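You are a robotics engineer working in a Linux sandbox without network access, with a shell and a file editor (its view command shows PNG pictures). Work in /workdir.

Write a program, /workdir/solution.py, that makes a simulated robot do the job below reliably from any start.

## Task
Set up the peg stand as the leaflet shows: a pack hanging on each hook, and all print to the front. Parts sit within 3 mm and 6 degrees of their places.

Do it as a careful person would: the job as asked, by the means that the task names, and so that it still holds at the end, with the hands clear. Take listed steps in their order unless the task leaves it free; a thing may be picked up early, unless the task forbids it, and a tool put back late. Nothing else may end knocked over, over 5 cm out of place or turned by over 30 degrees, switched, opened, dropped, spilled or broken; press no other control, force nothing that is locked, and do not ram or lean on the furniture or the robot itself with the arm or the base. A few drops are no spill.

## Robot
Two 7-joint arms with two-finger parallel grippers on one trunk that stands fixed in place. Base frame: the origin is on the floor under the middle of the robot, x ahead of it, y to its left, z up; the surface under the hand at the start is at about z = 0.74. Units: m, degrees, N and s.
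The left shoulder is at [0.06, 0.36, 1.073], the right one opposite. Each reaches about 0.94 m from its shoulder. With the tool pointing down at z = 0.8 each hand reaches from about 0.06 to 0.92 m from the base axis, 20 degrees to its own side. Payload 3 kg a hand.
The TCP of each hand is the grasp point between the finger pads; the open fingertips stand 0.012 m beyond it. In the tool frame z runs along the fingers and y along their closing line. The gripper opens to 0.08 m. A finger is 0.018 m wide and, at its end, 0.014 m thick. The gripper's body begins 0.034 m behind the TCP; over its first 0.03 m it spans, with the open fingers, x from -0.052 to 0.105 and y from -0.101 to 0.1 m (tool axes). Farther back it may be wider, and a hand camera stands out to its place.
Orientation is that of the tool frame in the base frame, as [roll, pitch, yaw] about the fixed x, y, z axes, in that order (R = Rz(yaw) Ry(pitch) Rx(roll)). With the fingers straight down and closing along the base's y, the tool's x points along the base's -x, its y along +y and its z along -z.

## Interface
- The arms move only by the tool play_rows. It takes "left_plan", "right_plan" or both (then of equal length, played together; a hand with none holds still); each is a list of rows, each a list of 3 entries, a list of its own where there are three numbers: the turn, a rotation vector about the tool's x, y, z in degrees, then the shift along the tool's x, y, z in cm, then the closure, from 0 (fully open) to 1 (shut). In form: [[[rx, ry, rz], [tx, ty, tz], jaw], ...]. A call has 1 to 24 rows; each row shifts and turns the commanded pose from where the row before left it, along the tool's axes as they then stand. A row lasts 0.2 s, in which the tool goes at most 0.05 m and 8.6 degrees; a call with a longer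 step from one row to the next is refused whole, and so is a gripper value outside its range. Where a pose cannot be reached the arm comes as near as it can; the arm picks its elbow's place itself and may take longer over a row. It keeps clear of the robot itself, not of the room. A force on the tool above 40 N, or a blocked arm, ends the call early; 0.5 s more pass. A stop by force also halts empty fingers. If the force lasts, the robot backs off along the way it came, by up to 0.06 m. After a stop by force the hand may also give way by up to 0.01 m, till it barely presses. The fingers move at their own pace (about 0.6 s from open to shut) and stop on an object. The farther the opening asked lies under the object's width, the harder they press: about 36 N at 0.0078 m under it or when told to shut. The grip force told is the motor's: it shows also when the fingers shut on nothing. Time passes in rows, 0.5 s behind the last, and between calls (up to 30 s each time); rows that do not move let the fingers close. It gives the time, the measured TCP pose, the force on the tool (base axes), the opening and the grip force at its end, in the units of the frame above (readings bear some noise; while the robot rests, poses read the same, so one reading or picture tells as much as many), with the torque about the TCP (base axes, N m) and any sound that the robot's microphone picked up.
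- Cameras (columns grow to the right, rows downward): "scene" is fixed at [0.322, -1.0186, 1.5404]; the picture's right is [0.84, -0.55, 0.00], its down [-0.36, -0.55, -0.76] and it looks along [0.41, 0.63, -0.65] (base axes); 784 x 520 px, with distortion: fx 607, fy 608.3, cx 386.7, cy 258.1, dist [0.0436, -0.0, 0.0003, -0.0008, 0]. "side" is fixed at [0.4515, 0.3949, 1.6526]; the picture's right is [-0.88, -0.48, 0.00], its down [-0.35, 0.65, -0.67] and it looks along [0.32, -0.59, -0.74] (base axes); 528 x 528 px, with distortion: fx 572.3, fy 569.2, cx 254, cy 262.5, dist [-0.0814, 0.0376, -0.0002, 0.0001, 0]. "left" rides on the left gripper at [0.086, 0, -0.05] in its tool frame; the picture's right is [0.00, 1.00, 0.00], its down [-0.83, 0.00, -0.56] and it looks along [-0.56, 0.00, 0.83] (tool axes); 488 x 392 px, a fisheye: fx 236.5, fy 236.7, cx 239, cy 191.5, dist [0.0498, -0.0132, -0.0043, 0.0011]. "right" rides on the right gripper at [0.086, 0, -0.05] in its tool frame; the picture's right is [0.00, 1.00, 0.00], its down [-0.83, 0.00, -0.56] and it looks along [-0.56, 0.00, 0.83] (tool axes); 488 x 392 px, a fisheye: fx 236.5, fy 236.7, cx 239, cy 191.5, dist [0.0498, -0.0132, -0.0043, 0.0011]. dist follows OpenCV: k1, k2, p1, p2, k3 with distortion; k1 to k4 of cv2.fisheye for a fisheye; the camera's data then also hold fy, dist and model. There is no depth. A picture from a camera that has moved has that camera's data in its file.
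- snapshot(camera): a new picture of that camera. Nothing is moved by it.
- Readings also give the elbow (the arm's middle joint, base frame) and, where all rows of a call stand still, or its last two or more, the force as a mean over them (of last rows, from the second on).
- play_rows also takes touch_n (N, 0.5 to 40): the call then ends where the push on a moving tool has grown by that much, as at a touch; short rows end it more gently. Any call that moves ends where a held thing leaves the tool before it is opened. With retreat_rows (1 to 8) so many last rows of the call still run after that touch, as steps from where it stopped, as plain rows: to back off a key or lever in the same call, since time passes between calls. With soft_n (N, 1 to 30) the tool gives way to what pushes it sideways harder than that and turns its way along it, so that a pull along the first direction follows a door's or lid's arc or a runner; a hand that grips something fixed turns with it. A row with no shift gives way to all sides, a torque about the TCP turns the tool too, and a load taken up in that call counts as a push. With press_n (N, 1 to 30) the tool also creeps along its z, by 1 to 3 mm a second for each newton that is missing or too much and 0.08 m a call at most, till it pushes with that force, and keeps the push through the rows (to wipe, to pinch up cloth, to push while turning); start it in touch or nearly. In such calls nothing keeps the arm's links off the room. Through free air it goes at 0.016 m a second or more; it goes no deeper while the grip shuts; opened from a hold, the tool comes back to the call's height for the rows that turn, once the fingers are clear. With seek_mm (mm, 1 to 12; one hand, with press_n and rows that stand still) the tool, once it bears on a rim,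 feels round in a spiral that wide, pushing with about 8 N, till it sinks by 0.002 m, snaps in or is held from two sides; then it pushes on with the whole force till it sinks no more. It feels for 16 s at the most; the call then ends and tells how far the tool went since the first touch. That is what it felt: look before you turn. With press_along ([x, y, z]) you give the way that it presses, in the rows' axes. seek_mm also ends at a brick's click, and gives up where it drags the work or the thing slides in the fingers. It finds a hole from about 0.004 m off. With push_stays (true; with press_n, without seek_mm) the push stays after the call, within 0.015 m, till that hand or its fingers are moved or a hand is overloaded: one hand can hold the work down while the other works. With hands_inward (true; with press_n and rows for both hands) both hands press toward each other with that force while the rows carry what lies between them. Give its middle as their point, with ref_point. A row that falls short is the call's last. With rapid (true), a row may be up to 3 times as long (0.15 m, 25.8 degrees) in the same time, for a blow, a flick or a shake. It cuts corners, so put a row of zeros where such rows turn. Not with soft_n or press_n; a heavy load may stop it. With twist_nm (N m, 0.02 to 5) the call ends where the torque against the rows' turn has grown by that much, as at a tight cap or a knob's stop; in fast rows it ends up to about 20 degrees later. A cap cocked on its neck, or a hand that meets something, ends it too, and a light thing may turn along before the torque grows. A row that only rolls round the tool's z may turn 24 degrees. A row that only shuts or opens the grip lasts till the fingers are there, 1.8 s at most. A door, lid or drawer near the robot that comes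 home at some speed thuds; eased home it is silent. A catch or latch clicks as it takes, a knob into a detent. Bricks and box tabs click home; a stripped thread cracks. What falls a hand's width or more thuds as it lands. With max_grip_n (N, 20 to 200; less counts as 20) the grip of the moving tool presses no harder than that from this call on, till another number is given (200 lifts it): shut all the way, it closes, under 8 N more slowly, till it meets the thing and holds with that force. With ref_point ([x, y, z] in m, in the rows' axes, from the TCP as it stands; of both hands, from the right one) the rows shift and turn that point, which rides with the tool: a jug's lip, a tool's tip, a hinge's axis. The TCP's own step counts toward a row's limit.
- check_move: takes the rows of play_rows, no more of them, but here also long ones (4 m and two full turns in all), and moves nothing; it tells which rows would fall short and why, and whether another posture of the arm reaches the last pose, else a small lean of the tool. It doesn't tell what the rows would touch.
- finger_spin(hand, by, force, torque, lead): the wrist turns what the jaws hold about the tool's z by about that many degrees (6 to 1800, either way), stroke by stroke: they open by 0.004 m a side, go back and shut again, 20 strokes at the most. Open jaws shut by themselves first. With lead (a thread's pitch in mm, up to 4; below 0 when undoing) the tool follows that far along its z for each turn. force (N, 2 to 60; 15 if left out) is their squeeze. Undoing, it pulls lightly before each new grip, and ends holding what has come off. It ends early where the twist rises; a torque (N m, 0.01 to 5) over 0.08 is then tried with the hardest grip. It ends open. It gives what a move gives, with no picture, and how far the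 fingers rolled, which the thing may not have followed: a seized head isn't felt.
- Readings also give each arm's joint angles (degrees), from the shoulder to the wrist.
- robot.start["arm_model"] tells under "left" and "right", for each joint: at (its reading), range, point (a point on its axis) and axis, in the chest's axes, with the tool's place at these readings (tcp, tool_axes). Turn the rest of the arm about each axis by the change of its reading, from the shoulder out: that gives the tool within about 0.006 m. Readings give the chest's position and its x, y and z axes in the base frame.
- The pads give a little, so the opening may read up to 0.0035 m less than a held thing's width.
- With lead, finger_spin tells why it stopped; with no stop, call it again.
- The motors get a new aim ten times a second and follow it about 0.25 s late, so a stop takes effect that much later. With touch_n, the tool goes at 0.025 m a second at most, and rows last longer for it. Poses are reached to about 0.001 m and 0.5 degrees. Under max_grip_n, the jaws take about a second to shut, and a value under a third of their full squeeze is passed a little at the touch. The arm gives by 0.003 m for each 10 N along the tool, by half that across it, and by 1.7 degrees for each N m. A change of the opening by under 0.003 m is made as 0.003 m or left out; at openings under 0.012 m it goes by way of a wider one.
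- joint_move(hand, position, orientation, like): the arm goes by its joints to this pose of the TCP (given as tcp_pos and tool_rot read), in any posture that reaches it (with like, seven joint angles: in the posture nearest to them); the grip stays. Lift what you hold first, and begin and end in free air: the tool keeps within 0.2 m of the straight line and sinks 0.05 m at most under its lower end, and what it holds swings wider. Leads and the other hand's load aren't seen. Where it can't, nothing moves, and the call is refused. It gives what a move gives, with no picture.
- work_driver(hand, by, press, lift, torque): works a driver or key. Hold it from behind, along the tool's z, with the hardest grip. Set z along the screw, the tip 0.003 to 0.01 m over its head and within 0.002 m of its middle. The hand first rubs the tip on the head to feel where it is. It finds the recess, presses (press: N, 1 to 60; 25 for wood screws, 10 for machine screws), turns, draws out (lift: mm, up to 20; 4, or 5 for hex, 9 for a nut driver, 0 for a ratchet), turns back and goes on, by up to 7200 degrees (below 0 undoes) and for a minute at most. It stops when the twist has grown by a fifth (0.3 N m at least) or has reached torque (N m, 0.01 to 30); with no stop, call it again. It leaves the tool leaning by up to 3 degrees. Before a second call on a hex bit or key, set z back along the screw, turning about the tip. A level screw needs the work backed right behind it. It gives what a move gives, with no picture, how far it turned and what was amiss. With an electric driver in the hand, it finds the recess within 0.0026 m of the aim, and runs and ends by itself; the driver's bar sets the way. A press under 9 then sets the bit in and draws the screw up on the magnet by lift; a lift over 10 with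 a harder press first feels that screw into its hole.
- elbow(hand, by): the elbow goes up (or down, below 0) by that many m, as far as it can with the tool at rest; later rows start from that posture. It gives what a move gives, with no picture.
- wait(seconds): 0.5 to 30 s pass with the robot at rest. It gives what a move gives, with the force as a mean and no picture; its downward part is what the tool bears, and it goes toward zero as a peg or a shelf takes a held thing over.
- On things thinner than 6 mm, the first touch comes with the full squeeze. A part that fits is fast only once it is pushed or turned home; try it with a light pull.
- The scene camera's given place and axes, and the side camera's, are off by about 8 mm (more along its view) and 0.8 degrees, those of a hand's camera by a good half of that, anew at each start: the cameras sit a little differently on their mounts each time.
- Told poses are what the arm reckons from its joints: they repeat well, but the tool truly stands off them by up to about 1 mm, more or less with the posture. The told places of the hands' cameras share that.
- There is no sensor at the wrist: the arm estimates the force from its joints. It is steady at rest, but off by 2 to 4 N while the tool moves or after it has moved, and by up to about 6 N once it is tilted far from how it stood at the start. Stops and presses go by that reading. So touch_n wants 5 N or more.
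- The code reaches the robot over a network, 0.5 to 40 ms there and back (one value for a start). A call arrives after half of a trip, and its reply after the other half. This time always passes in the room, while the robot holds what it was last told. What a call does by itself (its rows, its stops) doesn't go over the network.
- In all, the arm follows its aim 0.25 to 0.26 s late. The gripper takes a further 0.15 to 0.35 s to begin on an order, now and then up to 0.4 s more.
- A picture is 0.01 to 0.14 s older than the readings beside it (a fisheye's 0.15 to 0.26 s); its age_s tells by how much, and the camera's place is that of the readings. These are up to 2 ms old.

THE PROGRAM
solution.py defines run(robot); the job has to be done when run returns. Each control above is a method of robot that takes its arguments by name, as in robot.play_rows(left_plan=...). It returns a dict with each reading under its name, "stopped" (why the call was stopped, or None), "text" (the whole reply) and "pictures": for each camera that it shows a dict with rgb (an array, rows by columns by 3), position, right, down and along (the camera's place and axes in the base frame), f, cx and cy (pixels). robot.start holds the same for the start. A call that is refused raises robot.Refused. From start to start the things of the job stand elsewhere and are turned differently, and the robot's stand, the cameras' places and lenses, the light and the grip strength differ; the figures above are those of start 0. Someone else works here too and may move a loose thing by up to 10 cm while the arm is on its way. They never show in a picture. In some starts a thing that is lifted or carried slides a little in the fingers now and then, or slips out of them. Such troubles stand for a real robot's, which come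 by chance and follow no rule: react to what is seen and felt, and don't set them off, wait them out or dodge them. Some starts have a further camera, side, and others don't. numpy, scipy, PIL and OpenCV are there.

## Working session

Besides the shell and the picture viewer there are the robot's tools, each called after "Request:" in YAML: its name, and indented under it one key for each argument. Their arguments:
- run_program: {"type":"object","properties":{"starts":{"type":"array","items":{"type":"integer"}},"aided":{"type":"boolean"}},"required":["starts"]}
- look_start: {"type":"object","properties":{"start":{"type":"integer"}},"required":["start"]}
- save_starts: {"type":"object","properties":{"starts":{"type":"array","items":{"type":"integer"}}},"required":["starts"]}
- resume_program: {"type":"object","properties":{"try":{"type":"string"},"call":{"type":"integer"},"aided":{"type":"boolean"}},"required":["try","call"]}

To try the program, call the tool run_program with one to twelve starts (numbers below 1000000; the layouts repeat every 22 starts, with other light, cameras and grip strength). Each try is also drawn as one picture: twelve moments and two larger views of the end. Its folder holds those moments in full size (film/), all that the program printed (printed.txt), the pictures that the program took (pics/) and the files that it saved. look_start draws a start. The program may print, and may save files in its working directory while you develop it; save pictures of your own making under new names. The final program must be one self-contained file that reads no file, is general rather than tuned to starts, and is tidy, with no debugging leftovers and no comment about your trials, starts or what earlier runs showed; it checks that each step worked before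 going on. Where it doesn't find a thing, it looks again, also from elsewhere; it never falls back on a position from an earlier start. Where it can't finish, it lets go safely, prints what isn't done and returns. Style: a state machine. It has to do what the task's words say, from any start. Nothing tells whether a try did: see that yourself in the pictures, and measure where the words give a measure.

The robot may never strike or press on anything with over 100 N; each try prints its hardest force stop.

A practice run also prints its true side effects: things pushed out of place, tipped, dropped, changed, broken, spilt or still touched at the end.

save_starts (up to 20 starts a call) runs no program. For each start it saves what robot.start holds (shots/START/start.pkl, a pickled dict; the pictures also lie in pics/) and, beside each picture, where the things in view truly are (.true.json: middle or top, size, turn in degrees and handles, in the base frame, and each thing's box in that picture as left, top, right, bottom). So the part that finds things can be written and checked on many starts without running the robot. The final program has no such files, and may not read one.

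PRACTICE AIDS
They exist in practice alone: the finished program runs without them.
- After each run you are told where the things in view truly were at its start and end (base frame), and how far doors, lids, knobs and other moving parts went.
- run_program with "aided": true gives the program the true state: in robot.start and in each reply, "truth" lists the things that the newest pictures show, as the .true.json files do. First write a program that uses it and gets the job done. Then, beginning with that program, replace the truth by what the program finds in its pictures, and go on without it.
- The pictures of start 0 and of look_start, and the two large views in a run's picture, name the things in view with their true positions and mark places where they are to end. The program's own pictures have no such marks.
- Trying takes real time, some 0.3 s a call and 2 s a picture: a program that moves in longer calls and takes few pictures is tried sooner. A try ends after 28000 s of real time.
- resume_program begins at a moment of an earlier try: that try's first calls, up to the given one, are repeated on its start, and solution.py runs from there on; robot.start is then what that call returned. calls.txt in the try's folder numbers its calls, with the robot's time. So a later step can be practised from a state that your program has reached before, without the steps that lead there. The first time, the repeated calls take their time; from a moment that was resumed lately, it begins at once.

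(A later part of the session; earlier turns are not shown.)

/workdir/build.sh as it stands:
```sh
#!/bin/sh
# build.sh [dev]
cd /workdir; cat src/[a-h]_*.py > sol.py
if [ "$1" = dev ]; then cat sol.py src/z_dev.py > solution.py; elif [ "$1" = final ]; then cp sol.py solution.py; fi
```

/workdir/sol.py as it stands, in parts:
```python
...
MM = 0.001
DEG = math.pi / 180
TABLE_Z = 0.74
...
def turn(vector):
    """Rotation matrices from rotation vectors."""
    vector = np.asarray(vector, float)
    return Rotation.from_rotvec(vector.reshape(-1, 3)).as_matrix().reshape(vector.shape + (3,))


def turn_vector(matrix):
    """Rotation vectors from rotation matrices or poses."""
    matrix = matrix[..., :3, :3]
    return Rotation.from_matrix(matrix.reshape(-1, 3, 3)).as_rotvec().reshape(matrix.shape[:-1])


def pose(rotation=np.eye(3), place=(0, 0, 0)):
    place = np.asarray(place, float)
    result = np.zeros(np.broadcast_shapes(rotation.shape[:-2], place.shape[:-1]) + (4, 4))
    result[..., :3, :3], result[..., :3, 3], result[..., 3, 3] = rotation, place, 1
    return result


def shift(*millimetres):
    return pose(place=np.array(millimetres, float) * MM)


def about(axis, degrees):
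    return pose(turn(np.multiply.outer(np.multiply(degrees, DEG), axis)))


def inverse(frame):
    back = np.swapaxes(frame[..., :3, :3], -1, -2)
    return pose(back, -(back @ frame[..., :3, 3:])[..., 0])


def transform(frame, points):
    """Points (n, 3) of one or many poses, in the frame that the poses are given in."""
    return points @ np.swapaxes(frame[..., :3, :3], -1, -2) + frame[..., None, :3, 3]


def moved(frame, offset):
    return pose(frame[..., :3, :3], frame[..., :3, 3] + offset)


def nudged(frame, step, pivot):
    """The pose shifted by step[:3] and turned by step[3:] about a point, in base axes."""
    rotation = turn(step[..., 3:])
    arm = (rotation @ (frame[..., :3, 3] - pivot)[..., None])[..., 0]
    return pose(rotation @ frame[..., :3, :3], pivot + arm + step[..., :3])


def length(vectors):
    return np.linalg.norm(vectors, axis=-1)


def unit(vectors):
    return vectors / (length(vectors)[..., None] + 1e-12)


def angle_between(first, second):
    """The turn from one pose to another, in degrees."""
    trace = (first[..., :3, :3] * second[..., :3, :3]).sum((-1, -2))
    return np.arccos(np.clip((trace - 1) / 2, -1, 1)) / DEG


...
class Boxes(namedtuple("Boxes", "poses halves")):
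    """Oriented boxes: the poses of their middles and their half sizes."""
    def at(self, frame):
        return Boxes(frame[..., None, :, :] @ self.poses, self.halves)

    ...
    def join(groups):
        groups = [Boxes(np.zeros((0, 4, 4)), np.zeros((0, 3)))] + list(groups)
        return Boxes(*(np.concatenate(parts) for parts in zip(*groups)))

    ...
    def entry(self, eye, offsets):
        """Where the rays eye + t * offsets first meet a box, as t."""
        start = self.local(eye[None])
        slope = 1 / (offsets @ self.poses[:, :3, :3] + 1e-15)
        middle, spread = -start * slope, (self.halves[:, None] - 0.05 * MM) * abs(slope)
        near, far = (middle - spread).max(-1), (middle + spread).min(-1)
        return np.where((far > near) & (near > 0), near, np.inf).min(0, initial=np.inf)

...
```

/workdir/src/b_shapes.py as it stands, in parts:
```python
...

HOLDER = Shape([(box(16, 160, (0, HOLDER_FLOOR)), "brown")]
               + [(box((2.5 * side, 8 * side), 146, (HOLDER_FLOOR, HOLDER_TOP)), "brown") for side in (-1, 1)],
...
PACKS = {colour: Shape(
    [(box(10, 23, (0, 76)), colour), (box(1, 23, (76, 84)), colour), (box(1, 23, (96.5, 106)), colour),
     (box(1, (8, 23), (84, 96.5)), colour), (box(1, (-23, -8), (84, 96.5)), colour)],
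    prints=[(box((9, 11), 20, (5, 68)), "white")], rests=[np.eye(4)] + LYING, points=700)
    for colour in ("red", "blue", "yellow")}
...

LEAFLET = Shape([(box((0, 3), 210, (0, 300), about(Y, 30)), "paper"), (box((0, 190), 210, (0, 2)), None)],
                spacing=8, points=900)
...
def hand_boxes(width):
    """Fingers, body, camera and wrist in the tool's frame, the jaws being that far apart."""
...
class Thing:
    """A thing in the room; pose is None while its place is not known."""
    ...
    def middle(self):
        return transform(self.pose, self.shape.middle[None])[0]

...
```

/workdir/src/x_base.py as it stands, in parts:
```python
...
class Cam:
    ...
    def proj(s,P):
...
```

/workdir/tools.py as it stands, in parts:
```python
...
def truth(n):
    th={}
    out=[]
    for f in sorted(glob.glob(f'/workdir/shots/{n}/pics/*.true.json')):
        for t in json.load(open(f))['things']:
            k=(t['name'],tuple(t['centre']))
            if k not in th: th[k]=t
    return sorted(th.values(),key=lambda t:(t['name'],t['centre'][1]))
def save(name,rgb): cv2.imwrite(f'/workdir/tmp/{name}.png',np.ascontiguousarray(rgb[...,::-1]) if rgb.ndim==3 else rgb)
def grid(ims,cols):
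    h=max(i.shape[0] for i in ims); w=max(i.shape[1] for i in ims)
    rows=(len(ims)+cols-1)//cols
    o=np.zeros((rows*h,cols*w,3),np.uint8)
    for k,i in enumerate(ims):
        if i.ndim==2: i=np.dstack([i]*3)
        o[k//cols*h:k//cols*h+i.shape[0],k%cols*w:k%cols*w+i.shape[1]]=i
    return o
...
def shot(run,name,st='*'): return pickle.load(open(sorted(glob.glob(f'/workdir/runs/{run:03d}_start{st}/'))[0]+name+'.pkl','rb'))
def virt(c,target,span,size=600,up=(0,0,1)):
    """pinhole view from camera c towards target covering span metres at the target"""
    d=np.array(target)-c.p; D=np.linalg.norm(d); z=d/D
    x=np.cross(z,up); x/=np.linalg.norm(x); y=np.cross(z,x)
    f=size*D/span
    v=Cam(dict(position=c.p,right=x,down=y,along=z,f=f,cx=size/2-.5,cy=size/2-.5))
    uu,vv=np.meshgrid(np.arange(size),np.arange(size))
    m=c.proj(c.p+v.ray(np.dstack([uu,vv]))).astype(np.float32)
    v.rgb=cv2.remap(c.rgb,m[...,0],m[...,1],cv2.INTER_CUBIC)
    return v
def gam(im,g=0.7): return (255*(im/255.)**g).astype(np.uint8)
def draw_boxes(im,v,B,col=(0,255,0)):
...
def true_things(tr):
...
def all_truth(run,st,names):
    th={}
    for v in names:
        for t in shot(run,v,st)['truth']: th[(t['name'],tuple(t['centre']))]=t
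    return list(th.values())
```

View /workdir/tmp/a.png

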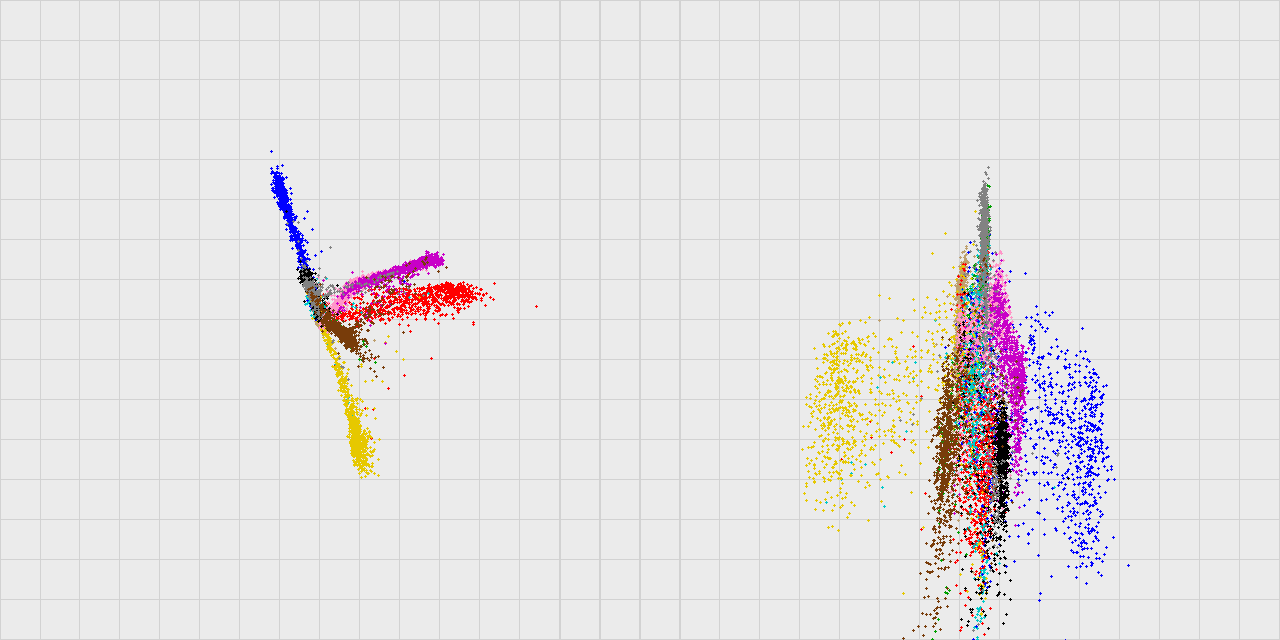

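```bash
cd /workdir; cat > src/c_vision.py <<'E'


# ---------------------------------------------------------------- pictures

def ramp(values, zero_at, one_at):
    return np.clip((values - zero_at) / (one_at - zero_at), 0, 1)


def colour_share(colour, a, b, light):
    """How much pixels look like a colour, from red-green, blue-green and log brightness.

    All three are taken relative to the table's wood, which removes the camera's own cast.
    """
    if colour == "wood":
        return ramp(np.hypot(a, b), 0.04, 0.02) * ramp(light, -1.1, -0.8)
    if colour == "red":
        return ramp(a, 0.10, 0.18) * ramp(b - 0.27 * a, 0.045, 0.015) * ramp(b, -0.05, -0.02)
    if colour == "blue":
        return ramp(b, 0.13, 0.19) * ramp(a, -0.01, -0.04)
    if colour == "yellow":
        return ramp(b, -0.08, -0.16) * ramp(a + 0.6 * b, 0.03, 0)
    if colour == "pink":
        return ramp(a, 0.07, 0.14) * ramp(b - 0.27 * a, 0.015, 0.045)
    if colour == "pale":
        return ramp(a, 0.005, 0.03) * ramp(a, 0.19, 0.12) * ramp(b - 0.27 * a, 0.015, 0.04)
    if colour == "brown":
        return ramp(a, 0.02, 0.045) * ramp(a, 0.17, 0.13) * ramp(b, 0, -0.02) * ramp(b, -0.14, -0.1)
    grey = ramp(a, 0.03, 0.005) * ramp(b, 0.02, 0.04) * ramp(b, 0.17, 0.13)
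    level = light - 8 * (b - 0.08)
    if colour == "dark":
        return np.maximum(grey * ramp(level, -0.35, -0.55), ramp(light, -1.0, -1.3))
    if colour == "label":
        return grey * ramp(level, -0.7, -0.45)
    white = grey * ramp(level, -0.3, -0.05)
    if colour == "paper":
        return np.maximum(white, 0.6 * (1 - colour_share("wood", a, b, light)))
    return white


WHITES = {"white", "label"}


def small_pose(step):
    return pose(turn(step[3:]), step[:3])


class Camera:
    """A hand camera: its fisheye lens, its wood colour, and what is known of its mount."""

    def __init__(self, picture, hand):
        self.focal = np.array([picture["f"], picture["fy"]])
        self.centre = np.array([picture["cx"], picture["cy"]])
        self.bend = np.array(picture["dist"], float)
        self.size = picture["rgb"].shape[1::-1]
        axes = np.array([picture["right"], picture["down"], picture["along"]]).T
        self.told_mount = inverse(hand) @ pose(turn(turn_vector(axes)), picture["position"])
        self.mount_error = np.zeros(6)
        self.mount_information = np.diag(np.repeat([5 * MM, 0.6 * DEG], 3) ** -2)
        self.rays = self._rays()
        self.usable = (self.rays[..., 2] > math.cos(60 * DEG)) & ((self.rays @ self.told_mount[2, :3]) > 0.26)
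        self.wood = self._wood(picture["rgb"], hand @ self.told_mount)

    @property
    def mount(self):
        return self.told_mount @ small_pose(self.mount_error)

    def _stretch(self, angle):
        square = angle * angle
        k = [float(value) for value in self.bend]
        return 1 + square * (k[0] + square * (k[1] + square * (k[2] + square * k[3])))

    def _rays(self):
        flat = (np.dstack(np.meshgrid(*map(np.arange, self.size))) - self.centre) / self.focal
        angle = bent = length(flat)
        for _ in range(8):
            angle = bent / self._stretch(angle)
        return np.dstack([unit(flat) * np.sin(angle)[..., None], np.cos(angle)])

    def _wood(self, rgb, frame):
        """The commonest colour at table height ahead of the camera."""
        rays = self.rays @ frame[:3, :3].T
        ahead = rays[..., 0] / np.maximum(-rays[..., 2], 1e-6)
        pixels = cv2.blur(rgb, (5, 5))[self.usable & (ahead > 0.35) & (ahead < 1.5)].astype(float) + 1
        shares = pixels / pixels.sum(1, keepdims=True)
        guesses = shares[::len(shares) // 60]
        warm = guesses[:, 0] - guesses[:, 2] > 0.03
        near = [length(shares - guess) < 0.012 for guess in (guesses[warm] if warm.any() else guesses)]
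        return np.median(pixels[max(near, key=np.sum)], axis=0)

    def project(self, points):
        """Pixels of points in the camera's own axes."""
        off_axis = np.hypot(points[..., 0], points[..., 1]) + 1e-9
        angle = np.minimum(np.arctan2(off_axis, points[..., 2]), 1.5)
        scale = (angle * self._stretch(angle) / off_axis)[..., None]
        return points[..., :2] * scale * self.focal.astype(points.dtype) + self.centre.astype(points.dtype)

    def index(self, pixels):
        """Row and column of pixels; those outside fall on the border, which is never usable."""
        whole = (pixels + 0.5).astype(int)
        return np.clip(whole[..., 1], 0, self.size[1] - 1), np.clip(whole[..., 0], 0, self.size[0] - 1)


class View:
    """One picture, with the pose and the opening of the hand that took it."""

    def __init__(self, camera, rgb, hand, width):
        self.camera, self.hand = camera, hand
        self.error = np.zeros(6)
        self.image = cv2.GaussianBlur(rgb.astype(np.float32), (0, 0), 0.6)
        relative = cv2.GaussianBlur(self.image, (0, 0), 0.7) / camera.wood.astype(np.float32) + 0.02
        total = relative.sum(-1)
        red, green, blue = np.moveaxis(relative, -1, 0) / total
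        self.features = red - green, blue - green, np.log(total / 3)
        self.fingers = Boxes(*(part[:6] for part in hand_boxes(width))).at(hand)
        self.shares = {}

    @property
    def frame(self):
        return self.hand @ self.camera.mount @ small_pose(self.error)

    def project(self, points):
        return self.camera.project(transform(inverse(self.frame), points))

    def share(self, colour):
        if colour not in self.shares:
            self.shares[colour] = colour_share(colour, *self.features)
        return self.shares[colour]

    def depth(self, boxes):
        """For each pixel the distance to the nearest of the boxes."""
        rays = self.camera.rays[::2, ::2]
        result = np.full(rays.shape[:2], np.inf, np.float32)
        for frame, half in zip(*boxes.at(inverse(self.frame))):
            distance, radius = length(frame[:3, 3]), length(half)
            cone = rays @ frame[:3, 3] > (math.sqrt(distance ** 2 - radius ** 2) if distance > radius else -1)
            hit = Boxes(frame[None], half[None]).entry(np.zeros(3), rays[cone])
            result[cone] = np.minimum(result[cone], hit)
        return cv2.resize(result, self.camera.size, interpolation=cv2.INTER_NEAREST)

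    def free_depth(self, boxes):
        """The same, widened a little, and zero where the hand or the lens' rim is."""
        fingers = cv2.dilate(np.isfinite(self.depth(self.fingers)).astype(np.uint8), np.ones((5, 5)))
        depth = cv2.erode(self.depth(Boxes.join([boxes, self.fingers])).clip(0, 9), np.ones((3, 3)))
        depth[~self.camera.usable] = 0
        depth[:3] = depth[-3:] = depth[:, :3] = depth[:, -3:] = 0
        return depth, fingers > 0


# ---------------------------------------------------------------- finding by colour

class Evidence:
    """What some pictures say for and against poses of one shape among other known things."""

    def __init__(self, shape, views, others, table=None):
        self.shape, self.sights = shape, []
        solids = Boxes.join(other.solid for other in others)
        for view in views:
            depth, doubtful = view.free_depth(solids)
            if table is not None:
                doubtful |= ~table.fills(view) & (depth > 5)
            maps = []
            for colour in shape.palette:
                kin = {colour, "paper"} | (WHITES if colour in WHITES else set())
                alike = Boxes.join(other.solid for other in others if kin & set(other.shape.palette))
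                taken = cv2.dilate(np.isfinite(view.depth(alike)).astype(np.uint8), np.ones((5, 5))) > 0
                value = 2 * view.share(colour) - 1
                unsure = taken | (doubtful if colour in WHITES | {"dark", "paper"} else False)
                maps.append(np.where(unsure & (value > 0), 0.2 * value, value))
            self.sights.append((view, np.array(maps), depth))

    def weigh(self, poses, stride=1):
        """For each pose: pixels that fit less pixels that don't, and pixels in sight."""
        shape = self.shape
        points, normals = shape.points[::stride].astype(np.float32), shape.normals[::stride]
        score, seen = np.zeros((2, len(poses)))
        for view, maps, depth in self.sights:
            relative = inverse(view.frame) @ poses
            local = transform(relative.astype(np.float32), points)
            distance = np.sqrt(np.einsum("nmi,nmi->nm", local, local))
            facing = inverse(relative)[:, :3, 3] @ normals.T - (points * normals).sum(1)
            row, column = view.camera.index(view.camera.project(local))
            area = stride * shape.areas[::stride] * view.camera.focal.prod() * np.maximum(facing, 0) / distance ** 3
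            area *= distance < depth[row, column] + 3 * MM
            score += (area * maps[shape.colours[::stride], row, column]).sum(1)
            seen += area.sum(1)
        return score, seen

    def peaks(self, grid, count=3):
        """The places in a grid of points (..., 3) that have the shape's colours in most pictures."""
        total, sighted = np.zeros(grid.shape[:-1]), np.zeros(grid.shape[:-1])
        for view, maps, depth in self.sights:
            row, column = view.camera.index(view.project(grid))
            visible = length(grid - view.frame[:3, 3]) < depth[row, column]
            total += visible * maps.max(0)[row, column]
            sighted += visible
        cell = length(grid[0, 1, 0] - grid[0, 0, 0])
        blur = self.shape.radius / cell / 6
        field = ndimage.gaussian_filter(np.maximum(total / (sighted + 1), 0), (0, blur, blur))
        tops = (field == ndimage.maximum_filter(field, (len(grid) * 2, 1 + int(6 * blur), 1 + int(6 * blur))))
        tops &= field > max(0.25 * field.max(), 0.01)
        return grid[tops][np.argsort(-field[tops])[:count]]

    def climb(self, poses, spread, rounds=10, tries=24, stride=1):
        """Improve each pose by random steps that start at this spread and shrink."""
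        random = np.random.default_rng(0)
        for k in range(rounds):
            steps = random.normal(size=(len(poses), tries, 6)) * spread * 0.75 ** k
            steps *= random.random(steps.shape) < 0.6
            steps[:, 0] = 0
            pivots = transform(poses, self.shape.middle[None])
            trials = nudged(poses[:, None], steps, pivots)
            scores = self.weigh(trials.reshape(-1, 4, 4), stride)[0].reshape(len(poses), tries)
            poses = trials[np.arange(len(poses)), scores.argmax(1)]
        return poses[np.argsort(-scores.max(1))]

    def best(self, poses, count):
        """The most telling of many poses, none much like a better one."""
        scores = np.concatenate([self.weigh(part, 3)[0] for part in np.array_split(poses, len(poses) // 500 + 1)])
        kept = []
        for candidate in poses[np.argsort(-scores)[:20 * count]]:
            if all(angle_between(candidate, other) > 25 or length(candidate[:3, 3] - other[:3, 3]) > 0.03
                   for other in kept):
                kept.append(candidate)
        return np.array(kept[:count])

    def support(self, frame):
        """From -1 to 1: how well the pixels in sight fit this pose."""
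        score, seen = self.weigh(frame[None])
        return score[0] / (seen[0] + 30)


def spread_of(across, up, tilt, yaw):
    """Standard deviations of a pose, from mm and degrees."""
    return np.array([across * MM, across * MM, up * MM, tilt * DEG, tilt * DEG, yaw * DEG])


# ---------------------------------------------------------------- measuring by edges

def nearest_edges(image, pixels, normals, reach):
    """How far along each normal the picture has an edge, and how strong that is."""
    along = np.arange(-reach - 1.5, reach + 1.51, 0.5)
    sideways = np.array([-1.5, -0.5, 0.5, 1.5])[:, None] * (normals[:, ::-1] * [1, -1])[:, None, None]
    spots = pixels[:, None, None] + along[:, None, None] * normals[:, None, None] + sideways
    spots = spots.astype(np.float32).reshape(len(pixels), -1, 2)
    profile = cv2.remap(image, spots[..., 0], spots[..., 1], cv2.INTER_CUBIC).reshape(len(pixels), -1, 4, 3).mean(2)
    slope = length(profile[:, 2:] - profile[:, :-2])
    before, here, after = slope[:, :-2], slope[:, 1:-1], slope[:, 2:]
    merit = here * (here >= before) * (here > after) * np.exp(-(along[2:-2] / reach) ** 2)
    top = np.arange(len(pixels)), merit.argmax(1)
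    fine = (before - after)[top] / np.minimum((before - 2 * here + after)[top], -1e-6) / 4
    return along[2:-2][top[1]] + np.clip(fine, -0.25, 0.25), here[top] * (merit[top] > 0)


def edge_errors(view, thing, solids, reach):
    """For a thing's edge points in sight: place, pixels per metre across the edge, error, weight."""
    shape, eye = thing.shape, view.frame[:3, 3]
    points, ways = transform(thing.pose, shape.edge_points), shape.edge_ways @ thing.pose[:3, :3].T
    points += unit(np.cross(ways, points - eye)) * shape.edge_radii[:, None]
    pixels = view.project(points)
    chord = view.project(points + ways * shape.spacing) - pixels
    density = np.minimum(length(chord) / 3, 1)
    keep = view.camera.usable[view.camera.index(pixels)] & (np.diff(np.cumsum(density) // 1, prepend=0) > 0)
    keep &= (pixels > 8).all(1) & (pixels < np.subtract(view.camera.size, 8)).all(1)
    keep[keep] = solids.entry(eye, points[keep] - eye) > 0.9995
    points, pixels, normals = points[keep], pixels[keep], unit(chord[keep])[:, ::-1] * [1, -1]
    if not len(points):
        return points, points, np.zeros(0), np.zeros(0)
    error, strength = nearest_edges(view.image, pixels, normals, reach)
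    gains = np.stack([((view.project(points + 1e-6 * axis) - pixels) * normals).sum(1) / 1e-6 for axis in (X, Y, Z)], 1)
    return points, gains, error, ramp(strength, 3, 15)


def fit_edges(priors, views, others, reach=4, calibrate=False):
    """Move things ({thing: spread}) till their edges meet those in the pictures.

    Each of several pictures may be a little off its told place. With calibrate the camera's
    mount is fitted too. Returns for each thing the share of its edge points that were met.
    """
    things, camera = list(priors), views[0].camera
    first_view = 6 * len(things) + 6
    wobble = np.repeat([0.5 * MM, 0.06 * DEG], 3) * (1 if len(views) > 1 else 1e-3)
    stiffness = np.diag(np.concatenate([priors[thing] for thing in things] + [np.full(6, 1e-7)]
                                       + [wobble] * len(views)) ** -2)
    mount = slice(first_view - 6, first_view)
    if calibrate:
        stiffness[mount, mount] = camera.mount_information
    travelled = np.zeros(len(stiffness))
    for view in views:
        view.error = np.zeros(6)
    for radius in [r for r in (8, 8, 6, 6, 4, 4, 3, 2) if r <= reach] + [2, 1.5, 1.5]:
        solids = Boxes.join(thing.solid for thing in things + [o for o in others if o not in priors])
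        rows = []
        for (v, view), (t, thing) in itertools.product(enumerate(views), enumerate(things)):
            points, gains, error, weight = edge_errors(view, thing, Boxes.join([solids, view.fingers]), radius)
            jacobian = np.zeros((len(points), len(stiffness)))
            jacobian[:, 6 * t:6 * t + 6] = np.hstack([gains, np.cross(points - thing.middle, gains)])
            eye, axes = view.frame[:3, 3], view.frame[:3, :3]
            own = slice(first_view + 6 * v, first_view + 6 * v + 6)
            jacobian[:, own] = jacobian[:, mount] = -np.hstack([gains @ axes, np.cross(points - eye, gains) @ axes])
            rows.append((jacobian, error, weight, np.full(len(points), t)))
        jacobian, error, weight, owner = map(np.concatenate, zip(*rows))
        step = np.zeros(len(stiffness))
        for _ in range(6):
            weighted = jacobian.T * weight / (1 + ((error - jacobian @ step) / (radius / 4)) ** 2) / 0.6 ** 2
            normal = weighted @ jacobian + stiffness
            step = np.linalg.solve(normal, weighted @ error - stiffness @ travelled)
        travelled += step
        for t, thing in enumerate(things):
            thing.pose = nudged(thing.pose, step[6 * t:6 * t + 6], thing.middle)
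        camera.mount_error = camera.mount_error + step[mount]
        for v, view in enumerate(views):
            view.error = view.error + step[first_view + 6 * v:first_view + 6 * v + 6]
    if calibrate:
        camera.mount_information = np.linalg.inv(np.linalg.inv(normal)[mount, mount])
    met = weight * (abs(error - jacobian @ step) < 0.8)
    return {thing: met[owner == t].sum() / ((owner == t).sum() + 5) for t, thing in enumerate(things)}


class Table:
    """The outline of the table top: the hull of the largest patch of wood seen at its height."""

    CELL = 0.005

    def __init__(self, views):
        self.grid = np.stack(np.meshgrid([TABLE_Z], np.arange(0.2, 1.4, self.CELL), np.arange(-1.2, 0.8, self.CELL),
                                         indexing="ij"), -1)[..., [1, 2, 0]]
        votes, sighted = np.zeros((2,) + self.grid.shape[1:3])
        for view in views:
            row, column = view.camera.index(view.project(self.grid[0]))
            visible = view.free_depth(Boxes.join([]))[0][row, column] > 5
            votes += visible * view.share("wood")[row, column]
            sighted += visible
        wood = ndimage.binary_opening(votes > 0.45 * sighted + 0.1, iterations=3)
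        labels, _ = ndimage.label(wood)
        patch = labels == 1 + np.bincount(labels.ravel(), minlength=2)[1:].argmax()
        inside = np.zeros(wood.shape, np.uint8)
        if patch.any():
            cv2.fillConvexPoly(inside, cv2.convexHull(np.argwhere(patch)[:, ::-1].astype(np.int32)), 1)
        self.margins = ndimage.distance_transform_edt(np.pad(inside, 1))[1:-1, 1:-1] * self.CELL

    def margin(self, points):
        """How far inside the outline points lie; zero outside."""
        cells = np.rint((points[..., :2] - self.grid[0, 0, 0, :2]) / self.CELL)
        cells = np.clip(cells, 0, np.subtract(self.margins.shape, 1)).astype(int)
        return self.margins[cells[..., 0], cells[..., 1]]

    def fills(self, view):
        """The pixels whose rays end on the table."""
        rays, eye = view.camera.rays @ view.frame[:3, :3].T, view.frame[:3, 3]
        return self.margin(eye + rays * (eye[2] - TABLE_Z) / np.maximum(-rays[..., 2:], 1e-3)) > 0.01

    def layers(self, heights):
        """A grid of points at these heights over the table."""
        rows, columns = ndimage.find_objects((self.margins > 0).astype(int))[0]
        return self.grid[:, rows, columns] + np.multiply.outer(heights, Z)[:, None, None]


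def resting_poses(shape, places, floors=(TABLE_Z,), step=15):
    """All ways in which the shape can lie on those floors with its middle over those places."""
    turned = (about(Z, np.arange(0, 360, step))[:, None] @ shape.rests).reshape(-1, 4, 4)
    middles = transform(turned, shape.middle[None])[:, 0] * [1, 1, 0]
    return np.concatenate([moved(turned, [place[0], place[1], floor] - middles) for place in places for floor in floors])
E
sed -i 's/prints=\[(box((9, 11), 20, (5, 68)), "white")\]/prints=[(box((9, 11), 20, (5, 68)), "label")]/' src/b_shapes.py
./build.sh
cat >> tools.py <<'E'
def mkview(s,cam):
    import sol as S
    return S.View(cam,s['pic']['rgb'],S.pose(s['R'],s['p']),s['w'])
def vcam(view):
    c=view.camera; F=view.frame
    return Cam(dict(rgb=view.image.clip(0,255).astype(np.uint8),position=F[:3,3],right=F[:3,0],down=F[:3,1],along=F[:3,2],f=c.focal[0],fy=c.focal[1],cx=c.centre[0],cy=c.centre[1],dist=c.bend,model='fisheye'))
def show(view,things,target=None,span=.2,size=400,g=.7):
    c=vcam(view); v=c if target is None else virt(c,target,span,size); im=gam(v.rgb,g).copy()
    for t in things:
        if t.pose is not None: draw_boxes(im,v,t.solid)
    return im
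def perr(T,U):
    import sol as S
    return np.r_[(T[:3,3]-U[:3,3])*1e3,np.degrees(S.turn_vector(T@S.inverse(U)))].round(1)
np.set_printoptions(precision=2,suppress=True,linewidth=200)
E
cat > t_find.py <<'E'
from tools import *
import sol as S, time, sys
V='v0 v1 v2 v3 v4'.split()
def locate(th,views,others,table,heights):
    ev=S.Evidence(th.shape,views,others,table)
    seeds=ev.peaks(table.layers(np.array(heights)*1e-3))
    c=ev.best(S.resting_poses(th.shape,seeds),8)
    r=th.shape.radius*1e3
    c=ev.climb(c,S.spread_of(r/5,0,0,8),stride=2)
    th.pose=c[0]; return ev,c
ims=[]
for n in map(int,sys.argv[1:]):
    t0=time.time(); ss=[shot(8,v,n) for v in V]; s=ss[2]
    cam=S.Camera(s['pic'],S.pose(s['R'],s['p'])); views=[mkview(s,cam) for s in ss]
    tt={k:T for k,_,T in true_things(all_truth(8,n,V+['l0','l1','l2']))}
    tt['rack']=tt['header']@S.shift(-135,-30,-6); tt['holder']=tt['header']@S.shift(0,0,-6)
    table=S.Table(views); known=[]; g=table.layers(np.zeros(1))[0]; print(n,cam.wood,g[0,0,:2],g[-1,-1,:2],round(time.time()-t0,1))
    for name,sh,h in [('frame',S.FRAME,[12]),('leaflet',S.LEAFLET,[130]),('header',S.HEADER,[40]),('rack',S.RACK,[5,25]),('red',S.PACKS['red'],[10,45]),('blue',S.PACKS['blue'],[10,45]),('yellow',S.PACKS['yellow'],[10,45])]:
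        t0=time.time(); th=S.Thing(name,sh); ev,c=locate(th,views,known,table,h); e0=perr(th.pose,tt[name]) if name in tt else None
        met=S.fit_edges({th:S.spread_of(10,1 if name!='header' else 5,.3,5)},views,known,8 if name in('frame','leaflet') else 3,calibrate=name=='frame')[th]
        print('  ',name,e0,perr(th.pose,tt[name]) if name in tt else None,'sup %.2f met %.2f'%(ev.support(th.pose),met),ev.weigh(c[:3])[0].round(),round(time.time()-t0,1))
        if name=='frame': print('   mount',cam.mount_error[:3]*1e3,np.degrees(cam.mount_error[3:]),'views',np.array([S.length(v.error[:3]) for v in views])*1e3)
        known.append(th)
    ims+=[show(views[k],known) for k in (0,2,4)]
save('a',grid(ims,3))
E
python3 t_find.py 22 30
```

```text
22 [121. 104.  78.] [ 0.5  -0.96] [1.23 0.35] 0.2
   frame [-2.9 -1.   0.   0.   0.  -0.1] [ 0.6  0.3  0.2 -0.  -0.1 -0.1] sup 0.84 met 0.78 [32211. 33062. 32091.] 0.7
   mount [-1.28 -0.97  2.16] [-0.22  0.25  0.38] views [0.58 0.41 0.29 0.42 0.22]
   leaflet [-1.9 15.8  0.   0.   0.  -4.9] [-1.3  0.   4.8  0.   0.1  0.1] sup 0.41 met 0.91 [22750. 21858.  9722.] 0.5
   header [ 7.6  4.6 -6.   0.   0.  -1.4] [ 8.3  3.6 -7.9 -0.  -0.1 -0.2] sup 0.45 met 0.49 [3452. 2013. -191.] 0.4
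   rack [  3.7   1.9   0.    0.    0.  179.3] [   0.8    0.3   -0.3    0.     0.1 -180. ] sup 0.28 met 0.58 [2106. 1205. 1189.] 0.3
   red [-0.3 -0.   0.   0.   0.  -1.5] [-0.4  0.4  0.5 -0.3  0.1 -0.6] sup 0.65 met 0.80 [1523. 1429. 1451.] 0.4
   blue [-0.   3.   0.   0.   0.   0.7] [-0.   0.7  1.1 -0.   0.   0.2] sup 0.63 met 0.74 [2103. 2084. 2085.] 0.4
   yellow [ 0.6  0.5  0.   0.   0.  -0.4] [ 0.4  1.4  0.6 -0.1  0.2 -0.8] sup 0.67 met 0.69 [2459. 2460. 2282.] 0.4
30 [138. 130. 108.] [ 0.51 -0.81] [1.23 0.49] 0.2
   frame [-0.7 -4.7  0.   0.   0.   0.2] [ 0.7  0.2  0.1  0.1 -0.1 -0.1] sup 0.87 met 0.84 [32768. 30205. 30070.] 0.7
   mount [4.68 0.45 1.49] [-0.05  0.4   0.13] views [0.47 0.6  0.5  0.48 0.09]
   leaflet None None sup 0.49 met 0.91 [19341.  9442.  8939.] 0.5
   header [10.3  4.7 -6.   0.   0.  -1. ] [ 5.2  1.3 -5.1  0.1  0.1  0.7] sup 0.49 met 0.54 [2865. 2820. 1466.] 0.4
   rack [ 145.1   12.5    0.    -0.    -0.  -179.4] [140.2   9.6  -0.5  -0.2  -0.1 179.9] sup -0.25 met 0.42 [725. 618. 514.] 0.3
   red [0.2 0.9 0.  0.  0.  2.2] [-0.1  0.6  0.8 -0.1  0.1  0.7] sup 0.67 met 0.77 [1761. 1750. 1678.] 0.4
   blue [ 0.3  0.1  0.   0.   0.  -0. ] [ 0.3 -0.2  0.7  0.   0.1  0.3] sup 0.77 met 0.78 [2390. 2280. 1579.] 0.4
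   yellow [0.  0.5 0.  0.  0.  2.2] [-0.5  0.1  1.2 -0.   0.2 -0.3] sup 0.44 met 0.84 [1328. 1312. 1226.] 0.4
```

```bash
cd /workdir; cat > v1.py <<'E'
from tools import *
import sol as S
ims=[]
for n in (30,29):
    V='l0 l1 l2'.split(); ss=[shot(8,v,n) for v in V]; cam=S.Camera(ss[0]['pic'],S.pose(ss[0]['R'],ss[0]['p'])); views=[mkview(s,cam) for s in ss]
    th={}
    for k,sh,T in true_things(all_truth(8,n,V+['v0','v2'])): th[k]=S.Thing(k,sh); th[k].pose=T
    ho=S.Thing('holder',S.HOLDER); ho.pose=th['header'].pose@S.shift(0,0,-6)
    print(S.fit_edges({th['frame']:S.spread_of(.1,.1,.01,.01)},views,list(th.values()),8,True).values(),cam.mount_error[:3]*1e3)
    y=ho.pose[1,3]
    if n==30: ims+=[show(views[1],[ho,th['header']],[.845,y+.14,.76],.1),show(views[0],[ho,th['header']],[.845,y+.14,.76],.1),show(views[2],[ho,th['header']],[.845,y-.14,.76],.1)]
    else:
        V='v1 v2 v3 v4'.split(); ss=[shot(8,v,n) for v in V]; cam=S.Camera(ss[1]['pic'],S.pose(ss[1]['R'],ss[1]['p'])); views=[mkview(s,cam) for s in ss]
        S.fit_edges({th['frame']:S.spread_of(.1,.1,.01,.01)},views,list(th.values()),8,True)
        ims+=[show(views[0],[th['leaflet']],th['leaflet'].middle,.6),show(views[3],[th['leaflet']],th['leaflet'].middle,.6)]
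ss=[shot(4,f'pack{k}',10) for k in range(4)]; cam=S.Camera(shot(4,'frame0',10)['pic'],S.pose(shot(4,'frame0',10)['R'],shot(4,'frame0',10)['p'])); cam.wood=np.array([136,125,100.])
th={}
for k,sh,T in true_things(truth(10)): th[k]=S.Thing(k,sh); th[k].pose=T
for s in ss:
    v=mkview(s,cam); p=th['blue']; S.fit_edges({p:S.spread_of(5,5,2,2)},[v],[],8)
    if (v.frame[:3,3]-p.middle)@p.pose[:3,0]>0.03:
        c=vcam(v); g=np.stack(np.meshgrid([.01],np.arange(.03,-.03,-.0003),np.arange(.11,-.01,-.0003),indexing='ij'),-1)[0].transpose(1,0,2)
        m=c.proj(S.transform(p.pose,g)).astype(np.float32); ims.append(gam(cv2.remap(c.rgb,m[...,0],m[...,1],cv2.INTER_CUBIC))); break
save('a',grid(ims,3))
E
python3 v1.py
```

```text
dict_values([np.float64(0.8375677653338168)]) [ 5.63  0.85 10.64]
dict_values([np.float64(0.847151273695193)]) [1.07 1.05 1.56]Traceback (most recent call last):
  File "/workdir/v1.py", line 15, in <module>
    ims+=[show(views[0],[th['leaflet']],th['leaflet'].middle,.6),show(views[3],[th['leaflet']],th['leaflet'].middle,.6)]
                         ~~^^^^^^^^^^^
KeyError: 'leaflet'
```

View /workdir/tmp/a.png

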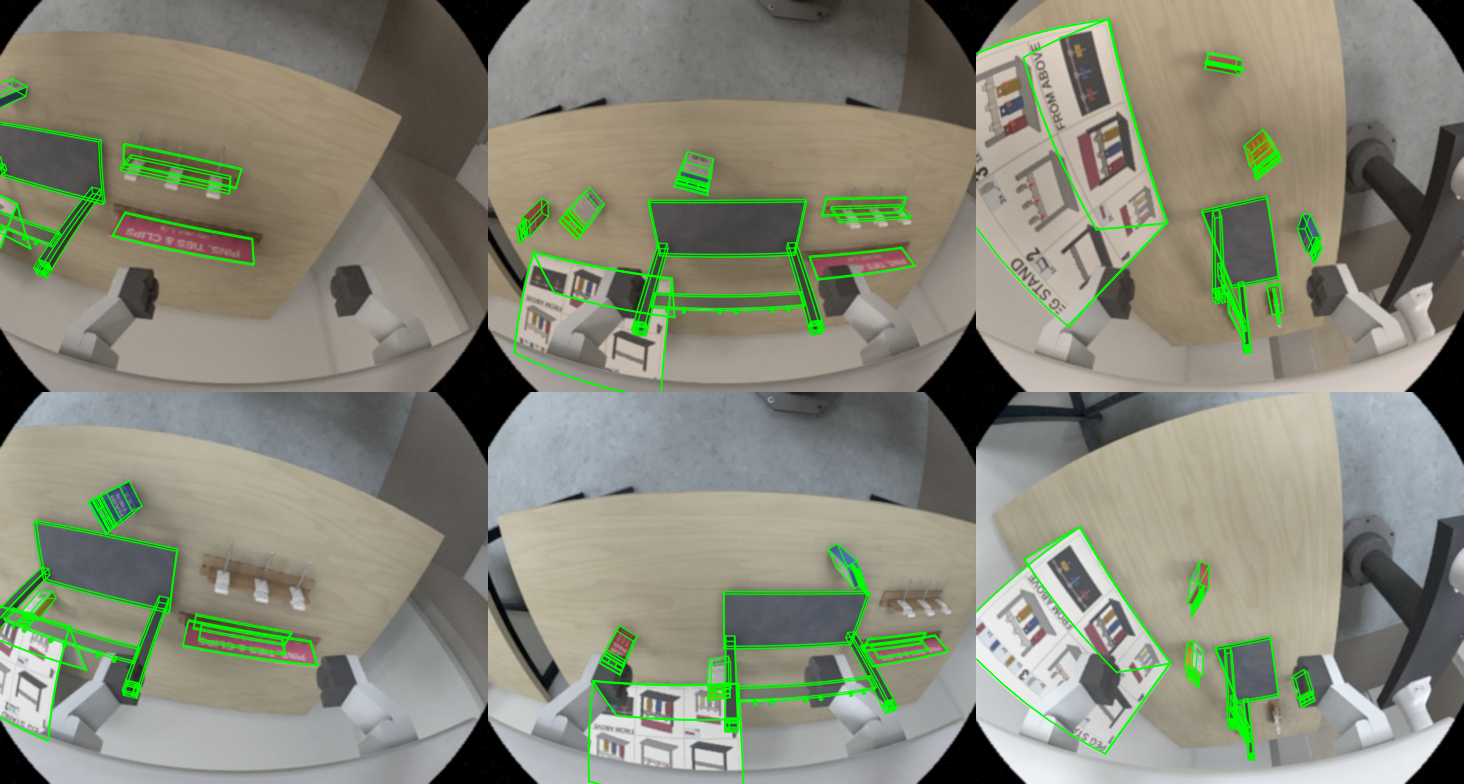

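```bash
cd /workdir; sed -i "s/all_truth(8,n,V+\['v0','v2'\])/all_truth(8,n,V+['v0','v1','v2','v3','v4'])/" v1.py; python3 v1.py
```

```text
dict_values([np.float64(0.8375677653338168)]) [ 5.63  0.85 10.64]
dict_values([np.float64(0.847151273695193)]) [1.07 1.05 1.56]
```

View /workdir/tmp/a.png

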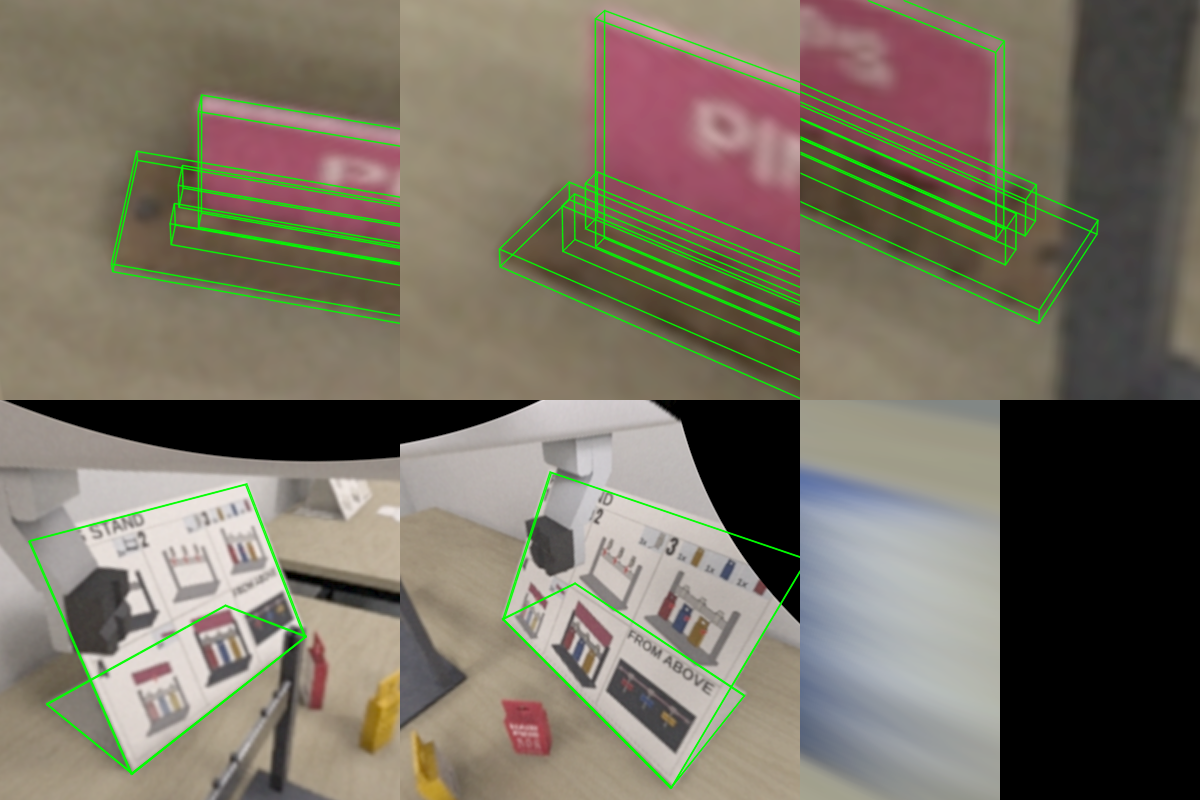

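```bash
cd /workdir; sed -i 's/box((0, 3), 210, (0, 300), about(Y, 30)), "paper"), (box((0, 190), 210, (0, 2)), None)/box((0, 3), 210, (0, 300), shift(0, 0, 4) @ about(Y, 30)), "paper"), (box((0, 190), 210, (0, 3)), None)/; s/box(16, 160, (0, HOLDER_FLOOR))/box(15, 160, (0, HOLDER_FLOOR))/' src/b_shapes.py; sed -i 's/np.diag(np.repeat(\[5 \* MM, 0.6 \* DEG\], 3) \*\* -2)/np.diag(np.array([4 * MM, 4 * MM, 7 * MM] + [0.6 * DEG] * 3) ** -2)/' src/c_vision.py; ./build.sh; cat > v1.py <<'E'
from tools import *
import sol as S
A={}; pal=[]
for n in range(22,33):
    V='v0 v1 v2 v3 v4'.split(); ss=[shot(8,v,n) for v in V]; cam=S.Camera(ss[2]['pic'],S.pose(ss[2]['R'],ss[2]['p'])); views=[mkview(s,cam) for s in ss]
    th={}
    for k,sh,T in true_things(all_truth(8,n,V+['l0'])): th[k]=S.Thing(k,sh); th[k].pose=T
    S.fit_edges({th['frame']:S.spread_of(.1,.1,.01,.01)},views,list(th.values()),8,True)
    for v in views:
        c=vcam(v)
        for k in ('red','blue','yellow','header'):
            p=th[k]; d=c.p-p.middle; cs=S.unit(d)@p.pose[:3,0]
            if abs(cs)<.45 or S.length(d)>.5: continue
            if k=='header': g=np.stack(np.meshgrid([-.002],np.arange(.15,-.15,-.0005),np.arange(.08,-.01,-.0005),indexing='ij'),-1)[0].transpose(1,0,2)
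            else: g=np.stack(np.meshgrid([.01*np.sign(cs)],np.arange(.03,-.03,-.00025),np.arange(.11,-.01,-.00025),indexing='ij'),-1)[0].transpose(1,0,2)
            m=c.proj(S.transform(p.pose,g)).astype(np.float32)
            if m.min()>0 and m[...,0].max()<480 and m[...,1].max()<330: A.setdefault((k,cs>0),[]).append(cv2.remap(c.rgb,m[...,0],m[...,1],cv2.INTER_CUBIC))
M={k:gam(np.median(v,0)) for k,v in A.items()}
save('a',grid([np.hstack([M[k] for k in sorted(M) if k[0]!='header']),M[('header',False)]],1)[:680])
s=shot(7,'s_headback',7); print(s['p'],[t for t in s['truth'] if 'header' in t['name']])
E
python3 v1.py; ls runs/007_start7/film
```

```text
[0.84 0.21 0.86] [{'name': 'header board', 'centre': [0.751, 0.094, 0.746], 'size': [0.28, 0.004, 0.07], 'yaw': -89.0, 'tilt': 84, 'foot_top_z': [0.74, 0.752]}]
00_0s.png
01_12s.png
02_26s.png
03_39s.png
04_52s.png
05_65s.png
06_77s.png
07_90s.png
08_102s.png
09_114s.png
10_129s.png
11_137s.png
```

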